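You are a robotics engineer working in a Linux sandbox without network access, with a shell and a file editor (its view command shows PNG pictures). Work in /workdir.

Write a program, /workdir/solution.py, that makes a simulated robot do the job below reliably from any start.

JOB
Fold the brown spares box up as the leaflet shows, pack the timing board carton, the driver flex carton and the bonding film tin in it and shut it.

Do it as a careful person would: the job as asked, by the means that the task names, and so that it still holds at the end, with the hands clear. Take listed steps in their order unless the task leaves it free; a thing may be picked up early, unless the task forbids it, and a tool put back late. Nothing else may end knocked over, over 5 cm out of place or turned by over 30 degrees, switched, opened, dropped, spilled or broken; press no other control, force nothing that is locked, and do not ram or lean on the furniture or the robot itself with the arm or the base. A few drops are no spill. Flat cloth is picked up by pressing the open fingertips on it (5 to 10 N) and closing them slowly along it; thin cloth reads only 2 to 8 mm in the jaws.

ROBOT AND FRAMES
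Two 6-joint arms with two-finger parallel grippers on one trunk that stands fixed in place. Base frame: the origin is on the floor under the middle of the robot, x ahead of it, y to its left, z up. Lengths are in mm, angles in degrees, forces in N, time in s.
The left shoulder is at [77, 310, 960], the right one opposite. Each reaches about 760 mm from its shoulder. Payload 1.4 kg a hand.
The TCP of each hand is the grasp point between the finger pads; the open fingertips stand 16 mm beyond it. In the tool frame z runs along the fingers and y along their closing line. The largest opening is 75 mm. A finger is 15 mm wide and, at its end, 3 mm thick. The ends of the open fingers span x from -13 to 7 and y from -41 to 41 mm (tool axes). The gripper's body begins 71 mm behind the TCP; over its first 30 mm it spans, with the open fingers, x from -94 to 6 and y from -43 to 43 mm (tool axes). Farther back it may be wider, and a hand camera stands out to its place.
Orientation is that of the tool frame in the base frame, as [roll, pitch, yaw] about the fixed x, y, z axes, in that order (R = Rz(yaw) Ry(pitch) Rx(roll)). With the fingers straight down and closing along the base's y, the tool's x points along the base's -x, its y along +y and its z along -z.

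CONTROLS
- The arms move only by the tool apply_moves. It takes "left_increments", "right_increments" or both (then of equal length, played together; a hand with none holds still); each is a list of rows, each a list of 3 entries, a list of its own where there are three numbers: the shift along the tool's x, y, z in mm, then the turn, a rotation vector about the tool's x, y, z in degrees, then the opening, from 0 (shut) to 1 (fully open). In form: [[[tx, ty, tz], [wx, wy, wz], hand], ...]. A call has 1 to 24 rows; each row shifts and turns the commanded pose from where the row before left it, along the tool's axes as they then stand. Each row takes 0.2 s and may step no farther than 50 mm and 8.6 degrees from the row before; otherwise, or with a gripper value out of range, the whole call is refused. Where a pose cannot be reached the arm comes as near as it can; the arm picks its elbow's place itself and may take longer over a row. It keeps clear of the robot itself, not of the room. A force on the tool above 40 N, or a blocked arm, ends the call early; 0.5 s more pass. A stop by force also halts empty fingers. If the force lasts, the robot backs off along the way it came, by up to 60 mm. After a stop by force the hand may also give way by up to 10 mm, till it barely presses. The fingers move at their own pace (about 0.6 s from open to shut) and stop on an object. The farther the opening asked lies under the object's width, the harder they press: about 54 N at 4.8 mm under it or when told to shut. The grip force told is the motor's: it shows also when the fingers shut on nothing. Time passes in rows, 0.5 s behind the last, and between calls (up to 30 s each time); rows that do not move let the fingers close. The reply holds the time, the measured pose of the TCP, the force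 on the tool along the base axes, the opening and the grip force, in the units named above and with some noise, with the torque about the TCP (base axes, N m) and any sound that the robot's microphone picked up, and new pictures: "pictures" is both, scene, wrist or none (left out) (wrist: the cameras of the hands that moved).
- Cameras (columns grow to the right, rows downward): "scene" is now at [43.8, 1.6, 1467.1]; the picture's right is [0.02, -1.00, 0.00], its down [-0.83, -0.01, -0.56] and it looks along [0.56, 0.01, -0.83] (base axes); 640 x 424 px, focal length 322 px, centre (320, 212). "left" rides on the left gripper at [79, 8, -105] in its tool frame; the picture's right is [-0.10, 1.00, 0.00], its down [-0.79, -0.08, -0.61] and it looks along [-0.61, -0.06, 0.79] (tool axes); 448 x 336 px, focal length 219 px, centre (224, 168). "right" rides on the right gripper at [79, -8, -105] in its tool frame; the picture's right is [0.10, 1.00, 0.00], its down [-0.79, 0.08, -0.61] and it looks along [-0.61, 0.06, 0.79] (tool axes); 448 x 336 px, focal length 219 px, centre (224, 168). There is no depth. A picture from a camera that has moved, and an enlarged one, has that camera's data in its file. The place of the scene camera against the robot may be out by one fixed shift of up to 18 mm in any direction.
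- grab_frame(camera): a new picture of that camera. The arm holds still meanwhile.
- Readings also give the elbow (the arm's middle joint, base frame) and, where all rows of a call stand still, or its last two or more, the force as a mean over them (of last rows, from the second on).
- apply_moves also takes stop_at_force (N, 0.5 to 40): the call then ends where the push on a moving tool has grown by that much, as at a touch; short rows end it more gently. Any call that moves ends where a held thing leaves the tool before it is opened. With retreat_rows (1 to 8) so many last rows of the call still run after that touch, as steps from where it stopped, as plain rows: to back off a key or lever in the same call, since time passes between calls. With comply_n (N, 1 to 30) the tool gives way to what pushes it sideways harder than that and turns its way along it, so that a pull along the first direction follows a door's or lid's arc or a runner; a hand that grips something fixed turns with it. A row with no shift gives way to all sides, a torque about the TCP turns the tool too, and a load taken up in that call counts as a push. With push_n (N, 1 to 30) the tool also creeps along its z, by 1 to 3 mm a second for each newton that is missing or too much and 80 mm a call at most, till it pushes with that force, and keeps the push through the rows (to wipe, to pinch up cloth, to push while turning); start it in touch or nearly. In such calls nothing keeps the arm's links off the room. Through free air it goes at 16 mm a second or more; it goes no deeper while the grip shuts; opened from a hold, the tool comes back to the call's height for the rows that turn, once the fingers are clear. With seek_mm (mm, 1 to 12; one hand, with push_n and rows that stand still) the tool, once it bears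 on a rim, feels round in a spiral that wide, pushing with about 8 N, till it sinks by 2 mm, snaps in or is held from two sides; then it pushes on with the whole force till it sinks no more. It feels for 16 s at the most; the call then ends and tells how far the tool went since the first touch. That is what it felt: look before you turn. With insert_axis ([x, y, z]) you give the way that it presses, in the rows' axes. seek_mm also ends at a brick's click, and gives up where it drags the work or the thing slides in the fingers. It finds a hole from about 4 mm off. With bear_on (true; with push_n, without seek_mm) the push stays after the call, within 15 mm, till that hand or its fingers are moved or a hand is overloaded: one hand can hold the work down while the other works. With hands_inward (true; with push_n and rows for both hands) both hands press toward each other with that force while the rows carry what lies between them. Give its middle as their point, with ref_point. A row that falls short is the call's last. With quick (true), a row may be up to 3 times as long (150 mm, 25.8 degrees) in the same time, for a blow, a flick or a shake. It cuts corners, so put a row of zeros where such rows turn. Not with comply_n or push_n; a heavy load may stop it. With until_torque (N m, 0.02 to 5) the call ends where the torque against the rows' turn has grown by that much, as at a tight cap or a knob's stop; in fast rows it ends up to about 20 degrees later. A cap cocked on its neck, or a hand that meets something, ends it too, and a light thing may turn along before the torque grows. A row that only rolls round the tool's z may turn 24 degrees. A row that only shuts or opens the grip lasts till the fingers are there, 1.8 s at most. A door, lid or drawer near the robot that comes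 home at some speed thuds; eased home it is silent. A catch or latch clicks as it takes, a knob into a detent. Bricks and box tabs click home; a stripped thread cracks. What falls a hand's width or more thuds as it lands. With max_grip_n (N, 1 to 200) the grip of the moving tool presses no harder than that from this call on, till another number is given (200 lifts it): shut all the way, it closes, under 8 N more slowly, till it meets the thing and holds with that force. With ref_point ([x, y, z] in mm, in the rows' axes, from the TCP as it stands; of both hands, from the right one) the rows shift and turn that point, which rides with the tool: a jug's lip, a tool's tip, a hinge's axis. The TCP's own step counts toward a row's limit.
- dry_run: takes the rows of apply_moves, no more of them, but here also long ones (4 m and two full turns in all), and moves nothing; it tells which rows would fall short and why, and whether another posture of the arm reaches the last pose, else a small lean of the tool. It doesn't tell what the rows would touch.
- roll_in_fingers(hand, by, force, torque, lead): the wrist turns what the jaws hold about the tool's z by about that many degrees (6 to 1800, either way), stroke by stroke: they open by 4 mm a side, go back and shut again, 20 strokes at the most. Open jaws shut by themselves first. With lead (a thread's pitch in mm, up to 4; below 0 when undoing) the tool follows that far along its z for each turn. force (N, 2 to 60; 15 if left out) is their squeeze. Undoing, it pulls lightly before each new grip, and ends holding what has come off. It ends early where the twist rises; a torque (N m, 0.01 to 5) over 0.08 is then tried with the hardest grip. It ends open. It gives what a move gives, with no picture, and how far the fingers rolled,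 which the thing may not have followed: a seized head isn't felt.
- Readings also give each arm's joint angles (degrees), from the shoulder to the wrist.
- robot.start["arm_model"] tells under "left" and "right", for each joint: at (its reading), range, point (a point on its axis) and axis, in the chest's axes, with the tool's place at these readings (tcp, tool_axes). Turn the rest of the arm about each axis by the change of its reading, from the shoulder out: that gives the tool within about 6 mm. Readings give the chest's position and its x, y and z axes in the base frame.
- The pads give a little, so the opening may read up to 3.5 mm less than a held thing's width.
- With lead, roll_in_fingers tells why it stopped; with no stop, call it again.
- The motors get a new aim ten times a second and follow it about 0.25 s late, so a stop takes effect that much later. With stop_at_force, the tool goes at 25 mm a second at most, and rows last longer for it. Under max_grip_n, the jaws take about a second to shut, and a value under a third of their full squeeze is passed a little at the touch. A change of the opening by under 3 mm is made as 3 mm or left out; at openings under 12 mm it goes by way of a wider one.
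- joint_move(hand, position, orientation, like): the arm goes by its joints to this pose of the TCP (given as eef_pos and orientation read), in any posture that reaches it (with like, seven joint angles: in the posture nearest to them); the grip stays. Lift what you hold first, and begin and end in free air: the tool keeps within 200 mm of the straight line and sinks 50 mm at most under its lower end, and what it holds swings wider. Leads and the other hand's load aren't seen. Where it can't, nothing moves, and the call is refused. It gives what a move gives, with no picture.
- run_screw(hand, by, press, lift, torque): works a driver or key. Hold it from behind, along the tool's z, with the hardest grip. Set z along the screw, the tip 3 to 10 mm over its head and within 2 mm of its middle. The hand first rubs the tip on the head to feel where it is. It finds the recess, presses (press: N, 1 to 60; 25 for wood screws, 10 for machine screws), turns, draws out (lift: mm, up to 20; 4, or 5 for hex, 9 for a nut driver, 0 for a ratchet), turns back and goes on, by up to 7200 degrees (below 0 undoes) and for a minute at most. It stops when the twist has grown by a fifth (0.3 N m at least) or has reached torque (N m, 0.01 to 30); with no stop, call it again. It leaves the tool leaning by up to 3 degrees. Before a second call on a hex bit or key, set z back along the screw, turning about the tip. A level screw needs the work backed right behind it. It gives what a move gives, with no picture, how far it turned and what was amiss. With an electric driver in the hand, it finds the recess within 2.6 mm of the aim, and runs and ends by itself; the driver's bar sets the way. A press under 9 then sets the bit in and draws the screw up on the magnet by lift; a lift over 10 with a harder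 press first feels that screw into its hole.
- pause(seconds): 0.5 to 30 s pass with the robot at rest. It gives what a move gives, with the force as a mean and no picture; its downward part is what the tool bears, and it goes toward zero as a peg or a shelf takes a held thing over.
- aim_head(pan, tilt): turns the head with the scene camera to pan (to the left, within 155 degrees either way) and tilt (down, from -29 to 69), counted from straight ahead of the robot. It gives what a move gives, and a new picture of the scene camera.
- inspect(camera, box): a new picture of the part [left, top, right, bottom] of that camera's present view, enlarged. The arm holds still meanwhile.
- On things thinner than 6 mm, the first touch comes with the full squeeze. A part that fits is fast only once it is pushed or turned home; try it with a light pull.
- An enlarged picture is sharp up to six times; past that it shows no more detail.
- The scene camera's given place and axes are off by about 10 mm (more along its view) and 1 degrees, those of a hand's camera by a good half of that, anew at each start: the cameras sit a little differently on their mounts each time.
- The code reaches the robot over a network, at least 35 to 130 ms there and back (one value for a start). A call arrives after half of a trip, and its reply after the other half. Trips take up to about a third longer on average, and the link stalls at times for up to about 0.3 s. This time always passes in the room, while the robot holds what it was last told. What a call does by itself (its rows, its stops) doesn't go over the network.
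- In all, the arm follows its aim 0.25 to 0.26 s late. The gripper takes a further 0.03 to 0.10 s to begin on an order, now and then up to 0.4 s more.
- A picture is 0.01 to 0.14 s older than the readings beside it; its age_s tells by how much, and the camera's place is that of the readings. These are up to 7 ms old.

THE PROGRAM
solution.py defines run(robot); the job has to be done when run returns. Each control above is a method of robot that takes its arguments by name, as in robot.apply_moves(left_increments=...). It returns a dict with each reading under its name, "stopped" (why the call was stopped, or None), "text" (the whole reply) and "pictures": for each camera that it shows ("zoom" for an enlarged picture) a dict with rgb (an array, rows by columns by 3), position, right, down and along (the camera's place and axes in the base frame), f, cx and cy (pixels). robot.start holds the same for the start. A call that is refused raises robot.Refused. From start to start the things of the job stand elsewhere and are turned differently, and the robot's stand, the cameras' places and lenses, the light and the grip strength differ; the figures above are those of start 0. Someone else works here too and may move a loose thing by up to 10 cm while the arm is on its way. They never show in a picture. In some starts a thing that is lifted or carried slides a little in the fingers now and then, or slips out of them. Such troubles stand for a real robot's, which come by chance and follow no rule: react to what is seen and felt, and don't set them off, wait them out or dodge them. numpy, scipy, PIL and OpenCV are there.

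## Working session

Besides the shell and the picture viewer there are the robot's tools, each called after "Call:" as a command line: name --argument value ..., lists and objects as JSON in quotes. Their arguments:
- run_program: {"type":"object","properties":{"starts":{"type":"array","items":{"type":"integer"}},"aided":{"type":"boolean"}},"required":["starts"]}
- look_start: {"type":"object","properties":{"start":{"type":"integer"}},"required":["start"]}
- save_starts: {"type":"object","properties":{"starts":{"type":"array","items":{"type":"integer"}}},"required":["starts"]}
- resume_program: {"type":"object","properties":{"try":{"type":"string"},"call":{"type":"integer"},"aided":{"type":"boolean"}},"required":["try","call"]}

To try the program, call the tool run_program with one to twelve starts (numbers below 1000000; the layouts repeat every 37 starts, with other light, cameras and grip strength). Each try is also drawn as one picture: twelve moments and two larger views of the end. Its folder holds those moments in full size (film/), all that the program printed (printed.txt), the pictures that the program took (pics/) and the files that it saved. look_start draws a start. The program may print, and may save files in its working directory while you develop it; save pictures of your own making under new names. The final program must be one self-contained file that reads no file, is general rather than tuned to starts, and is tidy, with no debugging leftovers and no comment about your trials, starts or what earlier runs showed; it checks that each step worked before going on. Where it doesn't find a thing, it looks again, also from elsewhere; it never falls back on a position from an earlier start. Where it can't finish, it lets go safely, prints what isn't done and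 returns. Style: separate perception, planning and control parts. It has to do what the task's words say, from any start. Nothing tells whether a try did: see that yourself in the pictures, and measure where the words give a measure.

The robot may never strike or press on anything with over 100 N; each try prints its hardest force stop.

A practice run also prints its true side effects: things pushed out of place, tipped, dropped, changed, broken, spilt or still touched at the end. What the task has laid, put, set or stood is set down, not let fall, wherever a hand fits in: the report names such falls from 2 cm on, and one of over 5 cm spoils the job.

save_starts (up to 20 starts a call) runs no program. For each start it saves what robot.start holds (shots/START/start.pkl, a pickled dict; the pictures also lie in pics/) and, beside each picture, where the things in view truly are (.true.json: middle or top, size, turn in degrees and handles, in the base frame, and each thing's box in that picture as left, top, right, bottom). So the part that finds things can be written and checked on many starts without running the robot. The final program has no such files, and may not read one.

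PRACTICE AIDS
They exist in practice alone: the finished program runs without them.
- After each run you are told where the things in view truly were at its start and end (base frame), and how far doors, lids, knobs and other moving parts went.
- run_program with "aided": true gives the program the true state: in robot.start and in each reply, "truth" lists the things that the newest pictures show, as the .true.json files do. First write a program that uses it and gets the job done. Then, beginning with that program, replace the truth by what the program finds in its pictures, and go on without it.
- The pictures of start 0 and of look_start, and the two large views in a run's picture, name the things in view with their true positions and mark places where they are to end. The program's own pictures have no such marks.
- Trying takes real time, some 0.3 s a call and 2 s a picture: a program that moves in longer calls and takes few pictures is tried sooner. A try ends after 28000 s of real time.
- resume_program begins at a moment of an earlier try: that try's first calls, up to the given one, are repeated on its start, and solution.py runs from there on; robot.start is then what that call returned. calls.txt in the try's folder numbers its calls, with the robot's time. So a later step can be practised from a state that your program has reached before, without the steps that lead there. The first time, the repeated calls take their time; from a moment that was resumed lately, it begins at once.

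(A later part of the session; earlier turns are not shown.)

Call:
run_program --starts '[20,21,22,23,24,25]'

```text
start 20: the program ran to its end; ended at 958 s after 524 calls; force stops 0; side effects: none; picture: runs/090_start20/film.png
truly, at the start (base frame, mm): brown spares box middle [447.0, 142.0, 741.0], turned -69.0 degrees; timing board carton middle [447.0, 335.0, 749.0], turned -83.0 degrees; brown spares box inside top [449.0, 143.0, 743.0], turned -69.0 degrees; driver flex carton middle [388.0, -139.0, 749.0], turned -77.0 degrees; bonding film tin middle [485.0, -161.0, 749.0], turned -92.0 degrees; brown spares box left front ear middle [320.0, 209.0, 741.0], turned to -0.0 degrees (shut 90.0, open 0.0); brown spares box right front ear middle [399.0, 6.0, 741.0], turned to -0.0 degrees (shut 90.0, open 0.0); brown spares box inner wall middle [314.0, 90.0, 741.0], turned to 0.0 degrees (shut 90.0, open 0.0); brown spares box left side middle [408.0, 244.0, 741.0], turned to 0.0 degrees (shut 90.0, open 0.0); brown spares box wall top middle [338.0, 99.0, 741.0], turned to -0.0 degrees (shut 90.0, open 0.0); brown spares box front wall middle [362.0, 109.0, 741.0], turned to -0.0 degrees (shut 90.0, open 0.0); brown spares box left back ear middle [493.0, 277.0, 741.0], turned to 0.0 degrees (shut 90.0, open 0.0); brown spares box right side middle [487.0, 40.0, 741.0], turned to 0.0 degrees (shut 90.0, open 0.0); brown spares box back wall middle [533.0, 175.0, 741.0], turned to -0.0 degrees (shut 90.0, open 0.0); brown spares box left lid wing middle [580.0, 300.0, 741.0], turned to 0.0 degrees (shut 90.0, open 0.0); brown spares box right back ear middle [572.0, 74.0, 741.0], turned to 0.0 degrees (shut 90.0, open 0.0)
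truly, at the end (base frame, mm): brown spares box middle [424.0, -71.0, 741.0], turned 1.0 degrees; timing board carton middle [384.0, -65.0, 752.0], turned -89.0 degrees; brown spares box inside top [424.0, -70.0, 743.0], turned 1.0 degrees; brown spares box wall top middle [425.0, -137.0, 787.0], turned to 89.9 degrees (shut 90.0, open 0.0); brown spares box front wall middle [425.0, -141.0, 764.0], turned to 89.4 degrees (shut 90.0, open 0.0); brown spares box inner wall middle [425.0, -134.0, 764.0], turned to 90.7 degrees (shut 90.0, open 0.0); brown spares box lid flap middle [425.0, -129.0, 768.0], turned to 85.2 degrees (shut 90.0, open 0.0); brown spares box left side middle [338.0, -72.0, 764.0], turned to 89.2 degrees (shut 90.0, open 0.0); brown spares box left lid wing middle [342.0, -68.0, 770.0], turned to 89.8 degrees (shut 90.0, open 0.0); brown spares box lid middle [424.0, -64.0, 786.0], turned to 92.8 degrees (shut 90.0, open 0.0)
truly, parts that move: brown spares box left front ear turns from 90 (shut) to 0 (open) degrees: -0 at the start, -27.8 to 159.6 on the way, 89.6 at the end; brown spares box right front ear turns from 90 (shut) to 0 (open) degrees: -0 at the start, -29.8 to 157.7 on the way, 89.6 at the end; brown spares box inner wall turns from 90 (shut) to 0 (open) degrees: 0 at the start, -0.2 to 111.1 on the way, 90.7 at the end; brown spares box left side turns from 90 (shut) to 0 (open) degrees: 0 at the start, 0 to 148.1 on the way, 89.2 at the end; brown spares box wall top turns from 90 (shut) to 0 (open) degrees: -0 at the start, -0.3 to 89.9 on the way, 89.9 at the end; brown spares box front wall turns from 90 (shut) to 0 (open) degrees: -0 at the start, -0.8 to 90.7 on the way, 89.4 at the end; brown spares box left back ear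 turns from 90 (shut) to 0 (open) degrees: 0 at the start, -27.8 to 145.4 on the way, 89.3 at the end; brown spares box right side turns from 90 (shut) to 0 (open) degrees: 0 at the start, 0 to 148.8 on the way, 89.2 at the end
The box is folded, packed and shut.

start 21: the program ran to its end; ended at 930 s after 518 calls; force stops 0; side effects: none; picture: runs/090_start21/film.png
truly, at the start (base frame, mm): brown spares box middle [464.0, 65.0, 741.0], turned -53.0 degrees; timing board carton middle [432.0, 373.0, 749.0], turned -90.0 degrees; brown spares box inside top [466.0, 66.0, 743.0], turned -53.0 degrees; driver flex carton middle [368.0, -125.0, 749.0], turned -90.0 degrees; bonding film tin middle [478.0, -125.0, 749.0], turned -90.0 degrees; brown spares box left side middle [399.0, 153.0, 741.0], turned to 0.0 degrees (shut 90.0, open 0.0); brown spares box left front ear middle [324.0, 96.0, 741.0], turned to -0.0 degrees (shut 90.0, open 0.0); brown spares box left back ear middle [473.0, 207.0, 741.0], turned to 0.0 degrees (shut 90.0, open 0.0); brown spares box front wall middle [391.0, 10.0, 741.0], turned to -0.0 degrees (shut 90.0, open 0.0); brown spares box wall top middle [370.0, -5.0, 741.0], turned to -0.0 degrees (shut 90.0, open 0.0); brown spares box back wall middle [538.0, 120.0, 741.0], turned to -0.0 degrees (shut 90.0, open 0.0); brown spares box inner wall middle [349.0, -20.0, 741.0], turned to 0.0 degrees (shut 90.0, open 0.0); brown spares box left lid wing middle [551.0, 252.0, 741.0], turned to 0.0 degrees (shut 90.0, open 0.0); brown spares box right front ear middle [454.0, -79.0, 741.0], turned to -0.0 degrees (shut 90.0, open 0.0); brown spares box lid middle [608.0, 171.0, 741.0], turned to 0.0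 degrees (shut 90.0, open 0.0); brown spares box right side middle [529.0, -23.0, 741.0], turned to 0.0 degrees (shut 90.0, open 0.0)
truly, at the end (base frame, mm): brown spares box middle [428.0, -72.0, 741.0], turned 0.0 degrees; timing board carton middle [387.0, -66.0, 752.0], turned -90.0 degrees; brown spares box inside top [428.0, -70.0, 743.0], turned 0.0 degrees; brown spares box wall top middle [428.0, -138.0, 787.0], turned to 89.4 degrees (shut 90.0, open 0.0); brown spares box front wall middle [428.0, -141.0, 764.0], turned to 89.4 degrees (shut 90.0, open 0.0); brown spares box inner wall middle [428.0, -135.0, 764.0], turned to 91.1 degrees (shut 90.0, open 0.0); brown spares box lid flap middle [428.0, -130.0, 768.0], turned to 85.1 degrees (shut 90.0, open 0.0); brown spares box left side middle [342.0, -72.0, 764.0], turned to 90.4 degrees (shut 90.0, open 0.0); brown spares box left lid wing middle [346.0, -67.0, 769.0], turned to 89.8 degrees (shut 90.0, open 0.0); brown spares box lid middle [428.0, -65.0, 786.0], turned to 93.0 degrees (shut 90.0, open 0.0)
truly, parts that move: brown spares box left side turns from 90 (shut) to 0 (open) degrees: 0 at the start, 0 to 149.3 on the way, 90.4 at the end; brown spares box left front ear turns from 90 (shut) to 0 (open) degrees: -0 at the start, -32.3 to 160.4 on the way, 89.6 at the end; brown spares box left back ear turns from 90 (shut) to 0 (open) degrees: 0 at the start, -32.9 to 150.5 on the way, 89.4 at the end; brown spares box front wall turns from 90 (shut) to 0 (open) degrees: -0 at the start, -0 to 90.7 on the way, 89.4 at the end; brown spares box wall top turns from 90 (shut) to 0 (open) degrees: -0 at the start, -0 to 89.4 on the way, 89.4 at the end; brown spares box back wall turns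 from 90 (shut) to 0 (open) degrees: -0 at the start, -3.5 to 90.6 on the way, 87.2 at the end; brown spares box inner wall turns from 90 (shut) to 0 (open) degrees: 0 at the start, 0 to 111.7 on the way, 91.1 at the end; brown spares box left lid wing turns from 90 (shut) to 0 (open) degrees: 0 at the start, 0 to 152.9 on the way, 89.8 at the end
While setting the driver flex carton aside: the driver flex carton has been moved.
The box is folded, packed and shut.

start 22: the program ran to its end; ended at 908 s after 512 calls; force stops 0; side effects: none; picture: runs/090_start22/film.png
truly, at the start (base frame, mm): brown spares box middle [366.0, -8.0, 741.0], turned -90.0 degrees; timing board carton middle [411.0, 269.0, 749.0], turned -86.0 degrees; brown spares box inside top [368.0, -8.0, 743.0], turned -90.0 degrees; driver flex carton middle [297.0, -212.0, 749.0], turned -74.0 degrees; bonding film tin middle [434.0, -203.0, 749.0], turned -85.0 degrees; brown spares box right front ear middle [272.0, -118.0, 741.0], turned to -0.0 degrees (shut 90.0, open 0.0); brown spares box left side middle [365.0, 101.0, 741.0], turned to 0.0 degrees (shut 90.0, open 0.0); brown spares box left front ear middle [271.0, 100.0, 741.0], turned to -0.0 degrees (shut 90.0, open 0.0); brown spares box right side middle [367.0, -117.0, 741.0], turned to 0.0 degrees (shut 90.0, open 0.0); brown spares box front wall middle [274.0, -9.0, 741.0], turned to -0.0 degrees (shut 90.0, open 0.0); brown spares box wall top middle [248.0, -9.0, 741.0], turned to -0.0 degrees (shut 90.0, open 0.0); brown spares box left back ear middle [457.0, 101.0, 741.0], turned to 0.0 degrees (shut 90.0, open 0.0); brown spares box inner wall middle [223.0, -9.0, 741.0], turned to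 0.0 degrees (shut 90.0, open 0.0); brown spares box right back ear middle [458.0, -117.0, 741.0], turned to 0.0 degrees (shut 90.0, open 0.0); brown spares box back wall middle [458.0, -8.0, 741.0], turned to -0.0 degrees (shut 90.0, open 0.0); brown spares box left lid wing middle [546.0, 92.0, 741.0], turned to 0.0 degrees (shut 90.0, open 0.0)
truly, at the end (base frame, mm): brown spares box middle [436.0, -70.0, 741.0], turned 0.0 degrees; timing board carton middle [398.0, -64.0, 752.0], turned -90.0 degrees; brown spares box wall top middle [436.0, -136.0, 787.0], turned to 90.2 degrees (shut 90.0, open 0.0); brown spares box front wall middle [436.0, -140.0, 764.0], turned to 89.4 degrees (shut 90.0, open 0.0); brown spares box inner wall middle [436.0, -133.0, 764.0], turned to 90.4 degrees (shut 90.0, open 0.0); brown spares box lid flap middle [436.0, -129.0, 768.0], turned to 85.2 degrees (shut 90.0, open 0.0); brown spares box left side middle [350.0, -70.0, 764.0], turned to 90.5 degrees (shut 90.0, open 0.0); brown spares box left lid wing middle [354.0, -65.0, 770.0], turned to 89.5 degrees (shut 90.0, open 0.0)
truly, parts that move: brown spares box right front ear turns from 90 (shut) to 0 (open) degrees: -0 at the start, -31.1 to 158.3 on the way, 89.6 at the end; brown spares box left side turns from 90 (shut) to 0 (open) degrees: 0 at the start, 0 to 146.5 on the way, 90.5 at the end; brown spares box left front ear turns from 90 (shut) to 0 (open) degrees: -0 at the start, -24.1 to 159.5 on the way, 89.6 at the end; brown spares box right side turns from 90 (shut) to 0 (open) degrees: 0 at the start, 0 to 149.1 on the way, 89 at the end; brown spares box front wall turns from 90 (shut) to 0 (open) degrees: -0 at the start, -0.4 to 90.7 on the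 way, 89.4 at the end; brown spares box wall top turns from 90 (shut) to 0 (open) degrees: -0 at the start, -0 to 90.2 on the way, 90.2 at the end; brown spares box left back ear turns from 90 (shut) to 0 (open) degrees: 0 at the start, -24.6 to 150.8 on the way, 89.4 at the end; brown spares box inner wall turns from 90 (shut) to 0 (open) degrees: 0 at the start, 0 to 110.8 on the way, 90.4 at the end
The box is folded, packed and shut.

start 23: the program ran to its end; ended at 863 s after 506 calls; force stops 0; side effects: none; picture: runs/090_start23/film.png
truly, at the start (base frame, mm): brown spares box middle [450.0, -69.0, 741.0], turned -90.0 degrees; timing board carton middle [511.0, 157.0, 749.0], turned -79.0 degrees; brown spares box inside top [452.0, -69.0, 743.0], turned -90.0 degrees; driver flex carton middle [445.0, -309.0, 749.0], turned -99.0 degrees; bonding film tin middle [563.0, -301.0, 749.0], turned -86.0 degrees; brown spares box left front ear middle [355.0, 39.0, 741.0], turned to -0.0 degrees (shut 90.0, open 0.0); brown spares box inner wall middle [307.0, -70.0, 741.0], turned to 0.0 degrees (shut 90.0, open 0.0); brown spares box wall top middle [333.0, -70.0, 741.0], turned to -0.0 degrees (shut 90.0, open 0.0); brown spares box front wall middle [358.0, -70.0, 741.0], turned to -0.0 degrees (shut 90.0, open 0.0); brown spares box right front ear middle [357.0, -179.0, 741.0], turned to -0.0 degrees (shut 90.0, open 0.0); brown spares box left side middle [449.0, 40.0, 741.0], turned to 0.0 degrees (shut 90.0, open 0.0); brown spares box right side middle [451.0, -178.0, 741.0], turned to 0.0 degrees (shut 90.0, open 0.0); brown spares box right back ear middle [542.0, -177.0, 741.0], turned to 0.0 degrees (shut 90.0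, open 0.0); brown spares box left back ear middle [541.0, 40.0, 741.0], turned to 0.0 degrees (shut 90.0, open 0.0); brown spares box back wall middle [542.0, -68.0, 741.0], turned to -0.0 degrees (shut 90.0, open 0.0); brown spares box right lid wing middle [632.0, -167.0, 741.0], turned to 0.0 degrees (shut 90.0, open 0.0)
truly, at the end (base frame, mm): brown spares box middle [419.0, -62.0, 741.0], turned 2.0 degrees; timing board carton middle [374.0, -57.0, 752.0], turned -88.0 degrees; brown spares box inside top [418.0, -60.0, 743.0], turned 2.0 degrees; brown spares box wall top middle [420.0, -128.0, 786.0], turned to 90.6 degrees (shut 90.0, open 0.0); brown spares box front wall middle [421.0, -131.0, 764.0], turned to 89.4 degrees (shut 90.0, open 0.0); brown spares box inner wall middle [420.0, -124.0, 764.0], turned to 89.9 degrees (shut 90.0, open 0.0); brown spares box lid flap middle [420.0, -120.0, 766.0], turned to 84.2 degrees (shut 90.0, open 0.0); brown spares box left side middle [332.0, -64.0, 764.0], turned to 89.3 degrees (shut 90.0, open 0.0); brown spares box left lid wing middle [336.0, -60.0, 768.0], turned to 89.8 degrees (shut 90.0, open 0.0)
truly, parts that move: brown spares box left front ear turns from 90 (shut) to 0 (open) degrees: -0 at the start, -33.1 to 158.6 on the way, 89.6 at the end; brown spares box inner wall turns from 90 (shut) to 0 (open) degrees: 0 at the start, 0 to 110.9 on the way, 89.9 at the end; brown spares box wall top turns from 90 (shut) to 0 (open) degrees: -0 at the start, -0 to 90.6 on the way, 90.6 at the end; brown spares box front wall turns from 90 (shut) to 0 (open) degrees: -0 at the start, -0.3 to 90.7 on the way, 89.4 at the end; brown spares box right front ear turns from 90 (shut) to 0 (open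) degrees: -0 at the start, -43.6 to 157.5 on the way, 89.6 at the end; brown spares box left side turns from 90 (shut) to 0 (open) degrees: 0 at the start, 0 to 149.5 on the way, 89.3 at the end; brown spares box right side turns from 90 (shut) to 0 (open) degrees: 0 at the start, 0 to 152.2 on the way, 89.3 at the end; brown spares box right back ear turns from 90 (shut) to 0 (open) degrees: 0 at the start, -44.2 to 146.5 on the way, 90 at the end
The box is folded, packed and shut.

start 24: the program ran to its end; ended at 906 s after 534 calls; force stops 0; side effects: none; picture: runs/090_start24/film.png
truly, at the start (base frame, mm): brown spares box middle [335.0, 41.0, 741.0], turned -112.0 degrees; timing board carton middle [331.0, 331.0, 749.0], turned -89.0 degrees; brown spares box inside top [337.0, 40.0, 743.0], turned -112.0 degrees; driver flex carton middle [238.0, -190.0, 749.0], turned -80.0 degrees; bonding film tin middle [392.0, -207.0, 749.0], turned -109.0 degrees; brown spares box left front ear middle [290.0, 178.0, 741.0], turned to -0.0 degrees (shut 90.0, open 0.0); brown spares box left side middle [377.0, 142.0, 741.0], turned to 0.0 degrees (shut 90.0, open 0.0); brown spares box right back ear middle [378.0, -94.0, 741.0], turned to 0.0 degrees (shut 90.0, open 0.0); brown spares box right lid wing middle [465.0, -119.0, 741.0], turned to 0.0 degrees (shut 90.0, open 0.0); brown spares box right side middle [293.0, -60.0, 741.0], turned to 0.0 degrees (shut 90.0, open 0.0); brown spares box left back ear middle [461.0, 107.0, 741.0], turned to 0.0 degrees (shut 90.0, open 0.0); brown spares box front wall middle [250.0, 76.0, 741.0], turned to -0.0 degrees (shut 90.0, open 0.0); brown spares box wall top middle [226.0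, 86.0, 741.0], turned to -0.0 degrees (shut 90.0, open 0.0); brown spares box inner wall middle [203.0, 96.0, 741.0], turned to 0.0 degrees (shut 90.0, open 0.0); brown spares box back wall middle [420.0, 6.0, 741.0], turned to -0.0 degrees (shut 90.0, open 0.0); brown spares box lid middle [500.0, -27.0, 741.0], turned to 0.0 degrees (shut 90.0, open 0.0)
truly, at the end (base frame, mm): brown spares box middle [419.0, -69.0, 741.0], turned 1.0 degrees; timing board carton middle [377.0, -64.0, 752.0], turned -87.0 degrees; brown spares box inside top [419.0, -67.0, 743.0], turned 1.0 degrees; brown spares box wall top middle [421.0, -135.0, 787.0], turned to 89.4 degrees (shut 90.0, open 0.0); brown spares box front wall middle [421.0, -138.0, 764.0], turned to 89.4 degrees (shut 90.0, open 0.0); brown spares box inner wall middle [421.0, -132.0, 764.0], turned to 91.1 degrees (shut 90.0, open 0.0); brown spares box lid flap middle [420.0, -127.0, 768.0], turned to 85.2 degrees (shut 90.0, open 0.0); brown spares box left side middle [332.0, -71.0, 764.0], turned to 89.5 degrees (shut 90.0, open 0.0); brown spares box left lid wing middle [337.0, -67.0, 770.0], turned to 90.1 degrees (shut 90.0, open 0.0); brown spares box lid middle [419.0, -62.0, 786.0], turned to 92.9 degrees (shut 90.0, open 0.0)
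truly, parts that move: brown spares box left front ear turns from 90 (shut) to 0 (open) degrees: -0 at the start, -30.6 to 156.8 on the way, 89.6 at the end; brown spares box left side turns from 90 (shut) to 0 (open) degrees: 0 at the start, 0 to 149 on the way, 89.5 at the end; brown spares box right back ear turns from 90 (shut) to 0 (open) degrees: 0 at the start, -32.7 to 156 on the way, 89.3 at the end; brown spares box right lid wing turns from 90 (shut) to 0 (open) degrees: 0 at the start, 0 to 154.1 on the way, 89.6 at the end; brown spares box right side turns from 90 (shut) to 0 (open) degrees: 0 at the start, 0 to 149.3 on the way, 89.2 at the end; brown spares box left back ear turns from 90 (shut) to 0 (open) degrees: 0 at the start, -31.3 to 156.7 on the way, 89.3 at the end; brown spares box front wall turns from 90 (shut) to 0 (open) degrees: -0 at the start, -0 to 90.6 on the way, 89.4 at the end; brown spares box wall top turns from 90 (shut) to 0 (open) degrees: -0 at the start, -0.1 to 89.4 on the way, 89.4 at the end
The box is folded, packed and shut.

start 25: the program ran to its end; ended at 957 s after 540 calls; force stops 0; side effects: none; picture: runs/090_start25/film.png
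truly, at the start (base frame, mm): brown spares box middle [337.0, 116.0, 742.0], turned -144.0 degrees; timing board carton middle [338.0, 331.0, 749.0], turned -86.0 degrees; brown spares box inside top [338.0, 114.0, 743.0], turned -144.0 degrees; driver flex carton middle [261.0, -219.0, 749.0], turned -124.0 degrees; bonding film tin middle [397.0, -221.0, 749.0], turned -87.0 degrees; brown spares box right back ear middle [302.0, -22.0, 741.0], turned to 0.0 degrees (shut 90.0, open 0.0); brown spares box right lid wing middle [363.0, -89.0, 742.0], turned to 0.0 degrees (shut 90.0, open 0.0); brown spares box right side middle [248.0, 52.0, 742.0], turned to -0.0 degrees (shut 90.0, open 0.0); brown spares box back wall middle [391.0, 41.0, 742.0], turned to 0.0 degrees (shut 90.0, open 0.0); brown spares box lid middle [441.0, -29.0, 742.0], turned to -0.0 degrees (shut 90.0, open 0.0); brown spares box front wall middle [283.0, 190.0, 742.0], turned to -0.0 degrees (shut 90.0, open 0.0); brown spares box wall top middle [268.0, 211.0, 742.0], turned to 0.0 degrees (shut 90.0, open 0.0); brown spares box inner wall middle [253.0, 232.0, 741.0], turned to 0.0 degrees (shut 90.0, open 0.0); brown spares box right front ear middle [193.0, 128.0, 742.0], turned to -0.0 degrees (shut 90.0, open 0.0); brown spares box left front ear middle [370.0, 256.0, 742.0], turned to -0.0 degrees (shut 90.0, open 0.0); brown spares box left side middle [425.0, 180.0, 742.0], turned to -0.0 degrees (shut 90.0, open 0.0)
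truly, at the end (base frame, mm): brown spares box middle [409.0, -74.0, 741.0], turned 0.0 degrees; timing board carton middle [368.0, -68.0, 752.0], turned -90.0 degrees; brown spares box wall top middle [408.0, -140.0, 787.0], turned to 89.4 degrees (shut 90.0, open 0.0); brown spares box front wall middle [408.0, -144.0, 764.0], turned to 89.4 degrees (shut 90.0, open 0.0); brown spares box inner wall middle [408.0, -137.0, 764.0], turned to 91.2 degrees (shut 90.0, open 0.0); brown spares box lid flap middle [408.0, -133.0, 768.0], turned to 85.2 degrees (shut 90.0, open 0.0); brown spares box left side middle [323.0, -74.0, 764.0], turned to 91.1 degrees (shut 90.0, open 0.0); brown spares box left lid wing middle [327.0, -70.0, 770.0], turned to 90.1 degrees (shut 90.0, open 0.0); brown spares box lid middle [409.0, -67.0, 786.0], turned to 92.8 degrees (shut 90.0, open 0.0)
truly, parts that move: brown spares box right back ear turns from 90 (shut) to 0 (open) degrees: 0 at the start, -34.6 to 151 on the way, 90 at the end; brown spares box right lid wing turns from 90 (shut) to 0 (open) degrees: 0 at the start, -0.4 to 154.1 on the way, 89.4 at the end; brown spares box right side turns from 90 (shut) to 0 (open) degrees: -0 at the start, -0 to 149.7 on the way, 89.1 at the end; brown spares box back wall turns from 90 (shut) to 0 (open) degrees: 0 at the start, -3.4 to 90.6 on the way, 87.2 at the end; brown spares box lid turns from 90 (shut) to 0 (open) degrees: -0 at the start, -5.7 to 92.9 on the way, 92.8 at the end; brown spares box front wall turns from 90 (shut) to 0 (open) degrees: -0 at the start, -0 to 90.7 on the way, 89.4 at the end; brown spares box wall top turns from 90 (shut) to 0 (open) degrees: 0 at the start, 0 to 89.4 on the way, 89.4 at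 the end; brown spares box inner wall turns from 90 (shut) to 0 (open) degrees: 0 at the start, 0 to 111.2 on the way, 91.2 at the end
While trying to pack the bonding film tin: a thing has slipped out of the fingers.
The box is folded, packed and shut.
```

View /workdir/runs/090_start25/film.png

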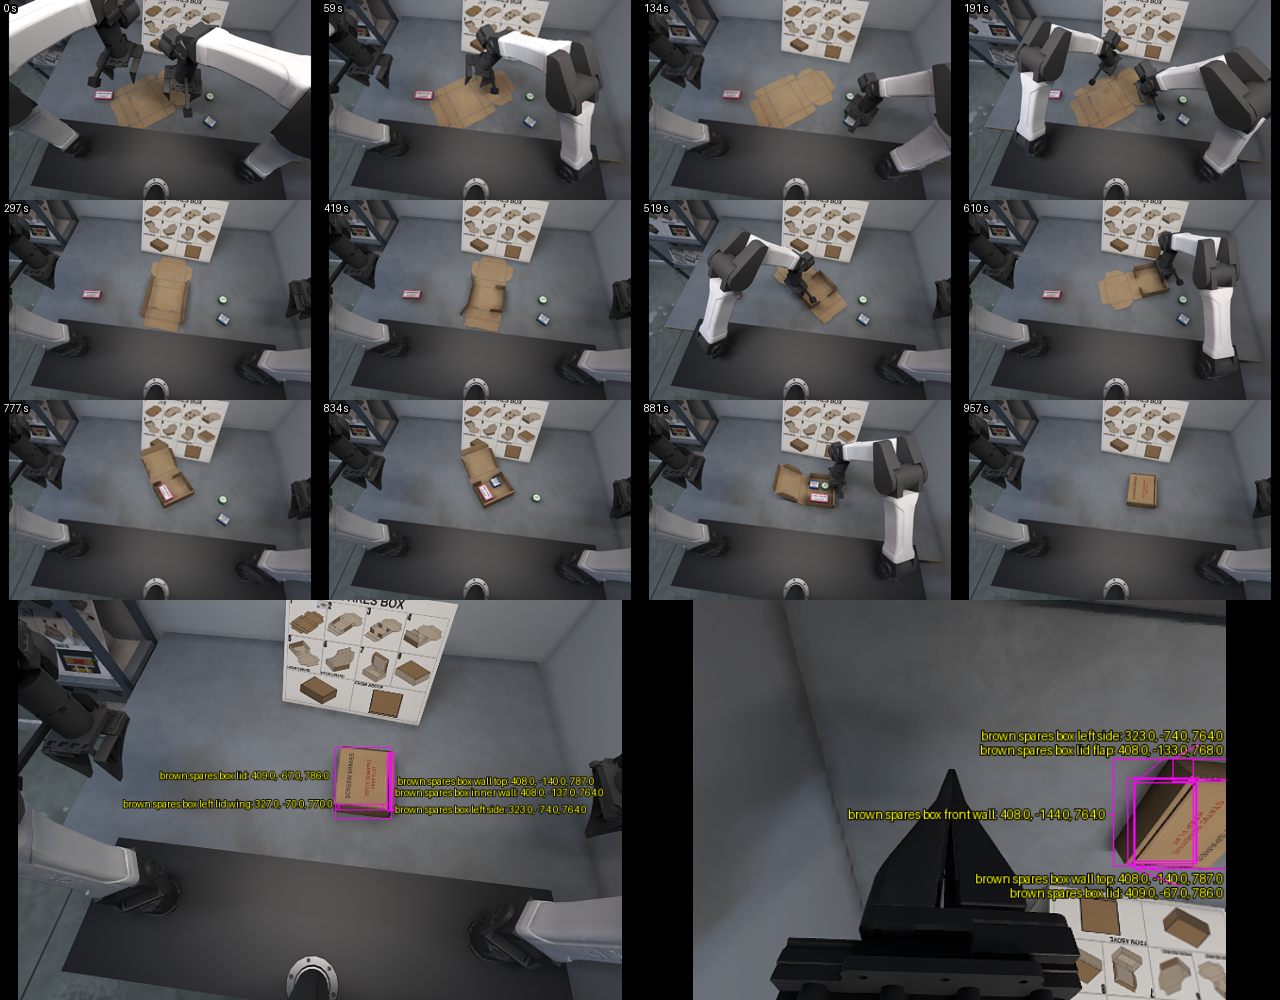

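```bash
cd /workdir; ls runs/090_start25 | head -20; cat dev2/items.py; python3 dev2/items.py runs/090_start* 2>&1 | tail -30
```

```text
calls.txt
film
film.png
pics
printed.txt
solution.py
import sys,pickle; sys.path.insert(0,'/workdir/src2'); sys.path.insert(0,'/workdir/dev2'); sys.dont_write_bytecode=True
from job import *
np.set_printoptions(precision=0,suppress=True)
for run in sys.argv[1:]:
    out=[]
    for k in (14,15):
        try: H,n,T=pickle.load(open(f'{run}/s{k}.pkl','rb'))
        except FileNotFoundError: continue
        t=T['brown spares box']; B=level(*t['centre'],t['yaw'])
        for i in ITEMS:
            if i.name in T: out.append(f"{apply(inverse(B),T[i.name]['centre'])[:2]}"+('' if i.round else '%+.0f'%wrap(T[i.name]['yaw']-t['yaw'],90)))
        out.append('|')
    print(run[5:],*out)
090_start20
090_start21
090_start22
090_start23
090_start24
090_start25
```

Call:
run_program --starts '[26,27,28,29,30,31,32,33,34,35,36]'

```text
start 26: the program ran to its end; ended at 917 s after 517 calls; force stops 0; side effects: none; picture: runs/091_start26/film.png
truly, at the start (base frame, mm): brown spares box middle [428.0, 112.0, 741.0], turned -103.0 degrees; timing board carton middle [492.0, 413.0, 749.0], turned -86.0 degrees; brown spares box inside top [430.0, 111.0, 743.0], turned -103.0 degrees; driver flex carton middle [453.0, -109.0, 749.0], turned -87.0 degrees; bonding film tin middle [531.0, -103.0, 749.0], turned -100.0 degrees; brown spares box left front ear middle [361.0, 239.0, 741.0], turned to -0.0 degrees (shut 90.0, open 0.0); brown spares box inner wall middle [289.0, 143.0, 741.0], turned to -0.0 degrees (shut 90.0, open 0.0); brown spares box wall top middle [314.0, 138.0, 741.0], turned to -0.0 degrees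 (shut 90.0, open 0.0); brown spares box front wall middle [339.0, 132.0, 741.0], turned to -0.0 degrees (shut 90.0, open 0.0); brown spares box left side middle [453.0, 218.0, 741.0], turned to 0.0 degrees (shut 90.0, open 0.0); brown spares box right front ear middle [312.0, 26.0, 741.0], turned to -0.0 degrees (shut 90.0, open 0.0); brown spares box left back ear middle [541.0, 198.0, 741.0], turned to 0.0 degrees (shut 90.0, open 0.0); brown spares box back wall middle [518.0, 91.0, 741.0], turned to -0.0 degrees (shut 90.0, open 0.0); brown spares box right side middle [404.0, 5.0, 741.0], turned to 0.0 degrees (shut 90.0, open 0.0); brown spares box right back ear middle [493.0, -15.0, 741.0], turned to 0.0 degrees (shut 90.0, open 0.0); brown spares box left lid wing middle [627.0, 168.0, 741.0], turned to 0.0 degrees (shut 90.0, open 0.0)
truly, at the end (base frame, mm): brown spares box middle [414.0, -54.0, 741.0], turned -1.0 degrees; timing board carton middle [374.0, -47.0, 752.0], turned -93.0 degrees; brown spares box inside top [414.0, -52.0, 743.0], turned -1.0 degrees; brown spares box wall top middle [413.0, -120.0, 787.0], turned to 89.0 degrees (shut 90.0, open 0.0); brown spares box front wall middle [413.0, -123.0, 764.0], turned to 89.4 degrees (shut 90.0, open 0.0); brown spares box inner wall middle [413.0, -116.0, 764.0], turned to 91.6 degrees (shut 90.0, open 0.0); brown spares box lid flap middle [413.0, -112.0, 762.0], turned to 82.3 degrees (shut 90.0, open 0.0); brown spares box left side middle [327.0, -52.0, 764.0], turned to 89.7 degrees (shut 90.0, open 0.0); brown spares box left lid wing middle [332.0, -47.0, 766.0], turned to 89.9 degrees (shut 90.0, open 0.0)
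truly, parts that move: brown spares box left front ear turns from 90 (shut) to 0 (open) degrees: -0 at the start, -26.4 to 156.3 on the way, 89.6 at the end; brown spares box inner wall turns from 90 (shut) to 0 (open) degrees: -0 at the start, -0 to 111.7 on the way, 91.6 at the end; brown spares box wall top turns from 90 (shut) to 0 (open) degrees: -0 at the start, -0 to 89.1 on the way, 89 at the end; brown spares box front wall turns from 90 (shut) to 0 (open) degrees: -0 at the start, -0.3 to 90.7 on the way, 89.4 at the end; brown spares box left side turns from 90 (shut) to 0 (open) degrees: 0 at the start, 0 to 147.4 on the way, 89.7 at the end; brown spares box right front ear turns from 90 (shut) to 0 (open) degrees: -0 at the start, -58.3 to 160.8 on the way, 89.6 at the end; brown spares box left back ear turns from 90 (shut) to 0 (open) degrees: 0 at the start, -26.9 to 151.9 on the way, 89.4 at the end; brown spares box back wall turns from 90 (shut) to 0 (open) degrees: -0 at the start, -4.6 to 90.6 on the way, 87.4 at the end
While setting the bonding film tin aside: the right hand does not hold the bonding film tin.
The box is folded, packed and shut.

start 27: the program ran to its end; ended at 842 s after 466 calls; force stops 0; side effects: none; picture: runs/091_start27/film.png
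truly, at the start (base frame, mm): brown spares box middle [420.0, -16.0, 742.0], turned -100.0 degrees; timing board carton middle [392.0, 176.0, 749.0], turned -86.0 degrees; brown spares box inside top [422.0, -17.0, 743.0], turned -100.0 degrees; driver flex carton middle [303.0, -291.0, 749.0], turned -92.0 degrees; bonding film tin middle [442.0, -312.0, 749.0], turned -94.0 degrees; brown spares box inner wall middle [279.0, 9.0, 742.0], turned to 0.0 degrees (shut 90.0, open 0.0); brown spares box wall top middle [304.0, 4.0, 742.0], turned to 0.0 degrees (shut 90.0, open 0.0); brown spares box front wall middle [330.0, 0.0, 742.0], turned to -0.0 degrees (shut 90.0, open 0.0); brown spares box left front ear middle [346.0, 107.0, 742.0], turned to -0.0 degrees (shut 90.0, open 0.0); brown spares box right side middle [401.0, -124.0, 742.0], turned to -0.0 degrees (shut 90.0, open 0.0); brown spares box right front ear middle [308.0, -107.0, 742.0], turned to -0.0 degrees (shut 90.0, open 0.0); brown spares box left side middle [439.0, 91.0, 742.0], turned to -0.0 degrees (shut 90.0, open 0.0); brown spares box right back ear middle [491.0, -140.0, 742.0], turned to 0.0 degrees (shut 90.0, open 0.0); brown spares box right lid wing middle [581.0, -146.0, 742.0], turned to 0.0 degrees (shut 90.0, open 0.0); brown spares box back wall middle [510.0, -33.0, 742.0], turned to 0.0 degrees (shut 90.0, open 0.0); brown spares box left back ear middle [529.0, 75.0, 742.0], turned to 0.0 degrees (shut 90.0, open 0.0)
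truly, at the end (base frame, mm): brown spares box middle [420.0, -73.0, 741.0], turned -2.0 degrees; timing board carton middle [377.0, -67.0, 752.0], turned -91.0 degrees; brown spares box wall top middle [418.0, -139.0, 786.0], turned to 91.0 degrees (shut 90.0, open 0.0); brown spares box front wall middle [418.0, -143.0, 764.0], turned to 89.4 degrees (shut 90.0, open 0.0); brown spares box inner wall middle [418.0, -136.0, 764.0], turned to 89.5 degrees (shut 90.0, open 0.0); brown spares box lid flap middle [418.0, -132.0, 766.0], turned to 84.3 degrees (shut 90.0, open 0.0); brown spares box left side middle [333.0, -71.0, 764.0], turned to 89.3 degrees (shut 90.0, open 0.0); brown spares box left lid wing middle [338.0, -66.0, 769.0], turned to 89.8 degrees (shut 90.0, open 0.0)
truly, parts that move: brown spares box inner wall turns from 90 (shut) to 0 (open) degrees: 0 at the start, 0 to 111.2 on the way, 89.5 at the end; brown spares box wall top turns from 90 (shut) to 0 (open) degrees: 0 at the start, 0 to 91 on the way, 91 at the end; brown spares box front wall turns from 90 (shut) to 0 (open) degrees: -0 at the start, -0 to 90.7 on the way, 89.4 at the end; brown spares box left front ear turns from 90 (shut) to 0 (open) degrees: -0 at the start, -30.2 to 160.4 on the way, 89.6 at the end; brown spares box right side turns from 90 (shut) to 0 (open) degrees: -0 at the start, -0 to 149.8 on the way, 89.3 at the end; brown spares box right front ear turns from 90 (shut) to 0 (open) degrees: -0 at the start, -34.1 to 157.7 on the way, 89.6 at the end; brown spares box left side turns from 90 (shut) to 0 (open) degrees: -0 at the start, -0 to 148.9 on the way, 89.3 at the end; brown spares box right back ear turns from 90 (shut) to 0 (open) degrees: 0 at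 the start, -34.7 to 151.8 on the way, 90.1 at the end
The box is folded, packed and shut.

start 28: the program ran to its end; ended at 868 s after 506 calls; force stops 0; side effects: none; picture: runs/091_start28/film.png
truly, at the start (base frame, mm): brown spares box middle [430.0, 69.0, 741.0], turned -106.0 degrees; timing board carton middle [455.0, 289.0, 749.0], turned -89.0 degrees; brown spares box inside top [432.0, 68.0, 743.0], turned -106.0 degrees; driver flex carton middle [361.0, -270.0, 749.0], turned -115.0 degrees; bonding film tin middle [490.0, -265.0, 749.0], turned -83.0 degrees; brown spares box inner wall middle [293.0, 109.0, 741.0], turned to 0.0 degrees (shut 90.0, open 0.0); brown spares box wall top middle [317.0, 102.0, 741.0], turned to -0.0 degrees (shut 90.0, open 0.0); brown spares box front wall middle [342.0, 95.0, 741.0], turned to -0.0 degrees (shut 90.0, open 0.0); brown spares box right side middle [399.0, -36.0, 741.0], turned to 0.0 degrees (shut 90.0, open 0.0); brown spares box left front ear middle [370.0, 200.0, 741.0], turned to -0.0 degrees (shut 90.0, open 0.0); brown spares box right front ear middle [309.0, -9.0, 741.0], turned to -0.0 degrees (shut 90.0, open 0.0); brown spares box right back ear middle [487.0, -61.0, 741.0], turned to 0.0 degrees (shut 90.0, open 0.0); brown spares box left side middle [461.0, 174.0, 741.0], turned to 0.0 degrees (shut 90.0, open 0.0); brown spares box right lid wing middle [576.0, -77.0, 741.0], turned to 0.0 degrees (shut 90.0, open 0.0); brown spares box back wall middle [518.0, 43.0, 741.0], turned to -0.0 degrees (shut 90.0, open 0.0); brown spares box left back ear middle [548.0, 148.0, 741.0], turned to 0.0 degrees (shut 90.0, open 0.0)
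truly, at the end (base frame, mm): brown spares box middle [430.0, -67.0, 741.0], turned -2.0 degrees; timing board carton middle [393.0, -59.0, 752.0], turned -91.0 degrees; brown spares box wall top middle [428.0, -133.0, 787.0], turned to 89.7 degrees (shut 90.0, open 0.0); brown spares box front wall middle [428.0, -136.0, 764.0], turned to 89.4 degrees (shut 90.0, open 0.0); brown spares box inner wall middle [428.0, -130.0, 764.0], turned to 90.9 degrees (shut 90.0, open 0.0); brown spares box lid flap middle [428.0, -125.0, 766.0], turned to 84.3 degrees (shut 90.0, open 0.0); brown spares box left side middle [344.0, -64.0, 764.0], turned to 89.3 degrees (shut 90.0, open 0.0); brown spares box left lid wing middle [348.0, -59.0, 768.0], turned to 89.6 degrees (shut 90.0, open 0.0); brown spares box lid middle [431.0, -60.0, 785.0], turned to 93.7 degrees (shut 90.0, open 0.0)
truly, parts that move: brown spares box inner wall turns from 90 (shut) to 0 (open) degrees: 0 at the start, 0 to 112.4 on the way, 90.9 at the end; brown spares box wall top turns from 90 (shut) to 0 (open) degrees: -0 at the start, -0 to 89.7 on the way, 89.7 at the end; brown spares box front wall turns from 90 (shut) to 0 (open) degrees: -0 at the start, -0 to 90.7 on the way, 89.4 at the end; brown spares box right side turns from 90 (shut) to 0 (open) degrees: 0 at the start, 0 to 146.9 on the way, 89.3 at the end; brown spares box left front ear turns from 90 (shut) to 0 (open) degrees: -0 at the start, -29.9 to 158.9 on the way, 89.6 at the end; brown spares box right front ear turns from 90 (shut) to 0 (open) degrees: -0 at the start, -24.9 to 159.5 on the way, 89.6 at the end; brown spares box right back ear turns from 90 (shut) to 0 (open) degrees: 0 at the start, -25.3 to 145.1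 on the way, 89.3 at the end; brown spares box left side turns from 90 (shut) to 0 (open) degrees: 0 at the start, 0 to 148.8 on the way, 89.3 at the end
The box is folded, packed and shut.

start 29: the program ran to its end; ended at 894 s after 522 calls; force stops 0; side effects: none; picture: runs/091_start29/film.png
truly, at the start (base frame, mm): brown spares box middle [307.0, 143.0, 741.0], turned -110.0 degrees; timing board carton middle [401.0, 356.0, 749.0], turned -84.0 degrees; brown spares box inside top [309.0, 142.0, 743.0], turned -110.0 degrees; driver flex carton middle [302.0, -171.0, 749.0], turned -93.0 degrees; bonding film tin middle [451.0, -155.0, 749.0], turned -57.0 degrees; brown spares box right side middle [270.0, 40.0, 741.0], turned to 0.0 degrees (shut 90.0, open 0.0); brown spares box right back ear middle [356.0, 10.0, 741.0], turned to 0.0 degrees (shut 90.0, open 0.0); brown spares box right front ear middle [182.0, 73.0, 741.0], turned to -0.0 degrees (shut 90.0, open 0.0); brown spares box right lid wing middle [444.0, -12.0, 741.0], turned to 0.0 degrees (shut 90.0, open 0.0); brown spares box back wall middle [394.0, 112.0, 741.0], turned to -0.0 degrees (shut 90.0, open 0.0); brown spares box front wall middle [221.0, 174.0, 741.0], turned to -0.0 degrees (shut 90.0, open 0.0); brown spares box wall top middle [197.0, 183.0, 741.0], turned to -0.0 degrees (shut 90.0, open 0.0); brown spares box left front ear middle [256.0, 278.0, 741.0], turned to -0.0 degrees (shut 90.0, open 0.0); brown spares box left side middle [344.0, 246.0, 741.0], turned to 0.0 degrees (shut 90.0, open 0.0); brown spares box inner wall middle [173.0, 192.0, 741.0], turned to -0.0 degrees (shut 90.0, open 0.0); brown spares box lid middle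 [475.0, 82.0, 741.0], turned to -0.0 degrees (shut 90.0, open 0.0)
truly, at the end (base frame, mm): brown spares box middle [415.0, -73.0, 741.0], turned 0.0 degrees; timing board carton middle [373.0, -67.0, 752.0], turned -89.0 degrees; brown spares box inside top [415.0, -71.0, 743.0], turned 0.0 degrees; brown spares box wall top middle [415.0, -139.0, 786.0], turned to 90.7 degrees (shut 90.0, open 0.0); brown spares box front wall middle [415.0, -142.0, 764.0], turned to 89.4 degrees (shut 90.0, open 0.0); brown spares box inner wall middle [415.0, -136.0, 764.0], turned to 89.9 degrees (shut 90.0, open 0.0); brown spares box lid flap middle [415.0, -131.0, 764.0], turned to 83.1 degrees (shut 90.0, open 0.0); brown spares box left side middle [329.0, -73.0, 764.0], turned to 91.2 degrees (shut 90.0, open 0.0); brown spares box left lid wing middle [333.0, -68.0, 767.0], turned to 90.2 degrees (shut 90.0, open 0.0)
truly, parts that move: brown spares box right side turns from 90 (shut) to 0 (open) degrees: 0 at the start, 0 to 150.1 on the way, 89.5 at the end; brown spares box right back ear turns from 90 (shut) to 0 (open) degrees: 0 at the start, -36.1 to 151.9 on the way, 89.4 at the end; brown spares box right front ear turns from 90 (shut) to 0 (open) degrees: -0 at the start, -35.5 to 157 on the way, 89.6 at the end; brown spares box right lid wing turns from 90 (shut) to 0 (open) degrees: 0 at the start, -0.7 to 155.4 on the way, 88.8 at the end; brown spares box back wall turns from 90 (shut) to 0 (open) degrees: -0 at the start, -2.2 to 90.6 on the way, 87.3 at the end; brown spares box front wall turns from 90 (shut) to 0 (open) degrees: -0 at the start, -0 to 90.7 on the way, 89.4 at the end; brown spares box wall top turns from 90 (shut) to 0 (open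) degrees: -0 at the start, -0 to 90.7 on the way, 90.7 at the end; brown spares box left front ear turns from 90 (shut) to 0 (open) degrees: -0 at the start, -45 to 159.2 on the way, 89.6 at the end
The box is folded, packed and shut.

start 30: the program ran to its end; ended at 899 s after 517 calls; force stops 0; side effects: none; picture: runs/091_start30/film.png
truly, at the start (base frame, mm): brown spares box middle [389.0, 18.0, 741.0], turned -157.0 degrees; timing board carton middle [359.0, 299.0, 749.0], turned -97.0 degrees; brown spares box inside top [390.0, 16.0, 743.0], turned -157.0 degrees; driver flex carton middle [274.0, -245.0, 749.0], turned -84.0 degrees; bonding film tin middle [378.0, -275.0, 749.0], turned -90.0 degrees; brown spares box front wall middle [353.0, 102.0, 741.0], turned to -0.0 degrees (shut 90.0, open 0.0); brown spares box wall top middle [343.0, 126.0, 741.0], turned to -0.0 degrees (shut 90.0, open 0.0); brown spares box inner wall middle [333.0, 150.0, 741.0], turned to 0.0 degrees (shut 90.0, open 0.0); brown spares box right front ear middle [252.0, 62.0, 741.0], turned to -0.0 degrees (shut 90.0, open 0.0); brown spares box right side middle [289.0, -25.0, 741.0], turned to 0.0 degrees (shut 90.0, open 0.0); brown spares box left front ear middle [453.0, 147.0, 741.0], turned to -0.0 degrees (shut 90.0, open 0.0); brown spares box left side middle [490.0, 61.0, 741.0], turned to 0.0 degrees (shut 90.0, open 0.0); brown spares box right back ear middle [325.0, -109.0, 741.0], turned to 0.0 degrees (shut 90.0, open 0.0); brown spares box right lid wing middle [369.0, -187.0, 741.0], turned to 0.0 degrees (shut 90.0, open 0.0); brown spares box back wall middle [425.0, -66.0, 741.0], turned to -0.0 degrees (shut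 90.0, open 0.0); brown spares box left back ear middle [525.0, -23.0, 741.0], turned to 0.0 degrees (shut 90.0, open 0.0)
truly, at the end (base frame, mm): brown spares box middle [426.0, -67.0, 741.0], turned -2.0 degrees; timing board carton middle [385.0, -60.0, 752.0], turned -93.0 degrees; brown spares box wall top middle [424.0, -133.0, 787.0], turned to 88.9 degrees (shut 90.0, open 0.0); brown spares box front wall middle [424.0, -137.0, 764.0], turned to 89.4 degrees (shut 90.0, open 0.0); brown spares box inner wall middle [424.0, -130.0, 764.0], turned to 91.6 degrees (shut 90.0, open 0.0); brown spares box lid flap middle [424.0, -126.0, 768.0], turned to 85.0 degrees (shut 90.0, open 0.0); brown spares box left side middle [340.0, -64.0, 764.0], turned to 89.2 degrees (shut 90.0, open 0.0); brown spares box left lid wing middle [344.0, -60.0, 769.0], turned to 89.3 degrees (shut 90.0, open 0.0)
truly, parts that move: brown spares box front wall turns from 90 (shut) to 0 (open) degrees: -0 at the start, -0 to 90.7 on the way, 89.4 at the end; brown spares box wall top turns from 90 (shut) to 0 (open) degrees: -0 at the start, -0 to 89 on the way, 88.9 at the end; brown spares box inner wall turns from 90 (shut) to 0 (open) degrees: 0 at the start, 0 to 112.3 on the way, 91.6 at the end; brown spares box right front ear turns from 90 (shut) to 0 (open) degrees: -0 at the start, -30.4 to 159 on the way, 89.6 at the end; brown spares box right side turns from 90 (shut) to 0 (open) degrees: 0 at the start, 0 to 148.9 on the way, 89.2 at the end; brown spares box left front ear turns from 90 (shut) to 0 (open) degrees: -0 at the start, -30.2 to 157.4 on the way, 89.6 at the end; brown spares box left side turns from 90 (shut) to 0 (open) degrees: 0 at the start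, 0 to 148.9 on the way, 89.2 at the end; brown spares box right back ear turns from 90 (shut) to 0 (open) degrees: 0 at the start, -31 to 151 on the way, 89.3 at the end
The box is folded, packed and shut.

start 31: the program ran to its end; ended at 1001 s after 554 calls; force stops 0; side effects: none; picture: runs/091_start31/film.png
truly, at the start (base frame, mm): brown spares box middle [439.0, 38.0, 741.0], turned 118.0 degrees; timing board carton middle [415.0, 245.0, 749.0], turned -86.0 degrees; brown spares box inside top [437.0, 38.0, 743.0], turned 118.0 degrees; driver flex carton middle [332.0, -244.0, 749.0], turned -101.0 degrees; bonding film tin middle [462.0, -255.0, 749.0], turned -101.0 degrees; brown spares box right back ear middle [307.0, 91.0, 741.0], turned to 0.0 degrees (shut 90.0, open 0.0); brown spares box right side middle [387.0, 135.0, 741.0], turned to 0.0 degrees (shut 90.0, open 0.0); brown spares box left lid wing middle [326.0, -134.0, 741.0], turned to 0.0 degrees (shut 90.0, open 0.0); brown spares box right lid wing middle [232.0, 40.0, 741.0], turned to 0.0 degrees (shut 90.0, open 0.0); brown spares box back wall middle [358.0, -5.0, 741.0], turned to -0.0 degrees (shut 90.0, open 0.0); brown spares box lid middle [282.0, -46.0, 741.0], turned to 0.0 degrees (shut 90.0, open 0.0); brown spares box lid flap middle [209.0, -85.0, 741.0], turned to 0.0 degrees (shut 90.0, open 0.0); brown spares box left back ear middle [410.0, -101.0, 741.0], turned to 0.0 degrees (shut 90.0, open 0.0); brown spares box right front ear middle [470.0, 179.0, 741.0], turned to -0.0 degrees (shut 90.0, open 0.0); brown spares box front wall middle [519.0, 82.0, 741.0], turned to -0.0 degrees (shut 90.0, open 0.0); brown spares box wall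 top middle [542.0, 94.0, 741.0], turned to -0.0 degrees (shut 90.0, open 0.0)
truly, at the end (base frame, mm): brown spares box middle [432.0, -61.0, 741.0], turned -1.0 degrees; timing board carton middle [391.0, -55.0, 752.0], turned -90.0 degrees; brown spares box wall top middle [431.0, -127.0, 787.0], turned to 87.5 degrees (shut 90.0, open 0.0); brown spares box front wall middle [431.0, -130.0, 764.0], turned to 89.4 degrees (shut 90.0, open 0.0); brown spares box inner wall middle [431.0, -124.0, 765.0], turned to 93.0 degrees (shut 90.0, open 0.0); brown spares box lid flap middle [431.0, -119.0, 770.0], turned to 85.8 degrees (shut 90.0, open 0.0); brown spares box left side middle [346.0, -59.0, 764.0], turned to 89.1 degrees (shut 90.0, open 0.0); brown spares box left lid wing middle [351.0, -55.0, 770.0], turned to 90.1 degrees (shut 90.0, open 0.0)
truly, parts that move: brown spares box right back ear turns from 90 (shut) to 0 (open) degrees: 0 at the start, -26.8 to 150.5 on the way, 90.1 at the end; brown spares box right side turns from 90 (shut) to 0 (open) degrees: 0 at the start, 0 to 147.2 on the way, 89.1 at the end; brown spares box left lid wing turns from 90 (shut) to 0 (open) degrees: 0 at the start, 0 to 154.1 on the way, 90.1 at the end; brown spares box right lid wing turns from 90 (shut) to 0 (open) degrees: 0 at the start, -0.4 to 154.6 on the way, 89.6 at the end; brown spares box back wall turns from 90 (shut) to 0 (open) degrees: -0 at the start, -2.6 to 90.6 on the way, 87.1 at the end; brown spares box lid turns from 90 (shut) to 0 (open) degrees: 0 at the start, -6.2 to 92.2 on the way, 92.1 at the end; brown spares box lid flap turns from 90 (shut) to 0 (open) degrees: 0 at the start, -17.8 to 106.7 on the way, 85.8 at the end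; brown spares box left back ear turns from 90 (shut) to 0 (open) degrees: 0 at the start, -27.8 to 145.8 on the way, 89.3 at the end
While trying to pack the driver flex carton: the driver flex carton has been moved.
The box is folded, packed and shut.

start 32: the program ran to its end; ended at 872 s after 491 calls; force stops 0; side effects: none; picture: runs/091_start32/film.png
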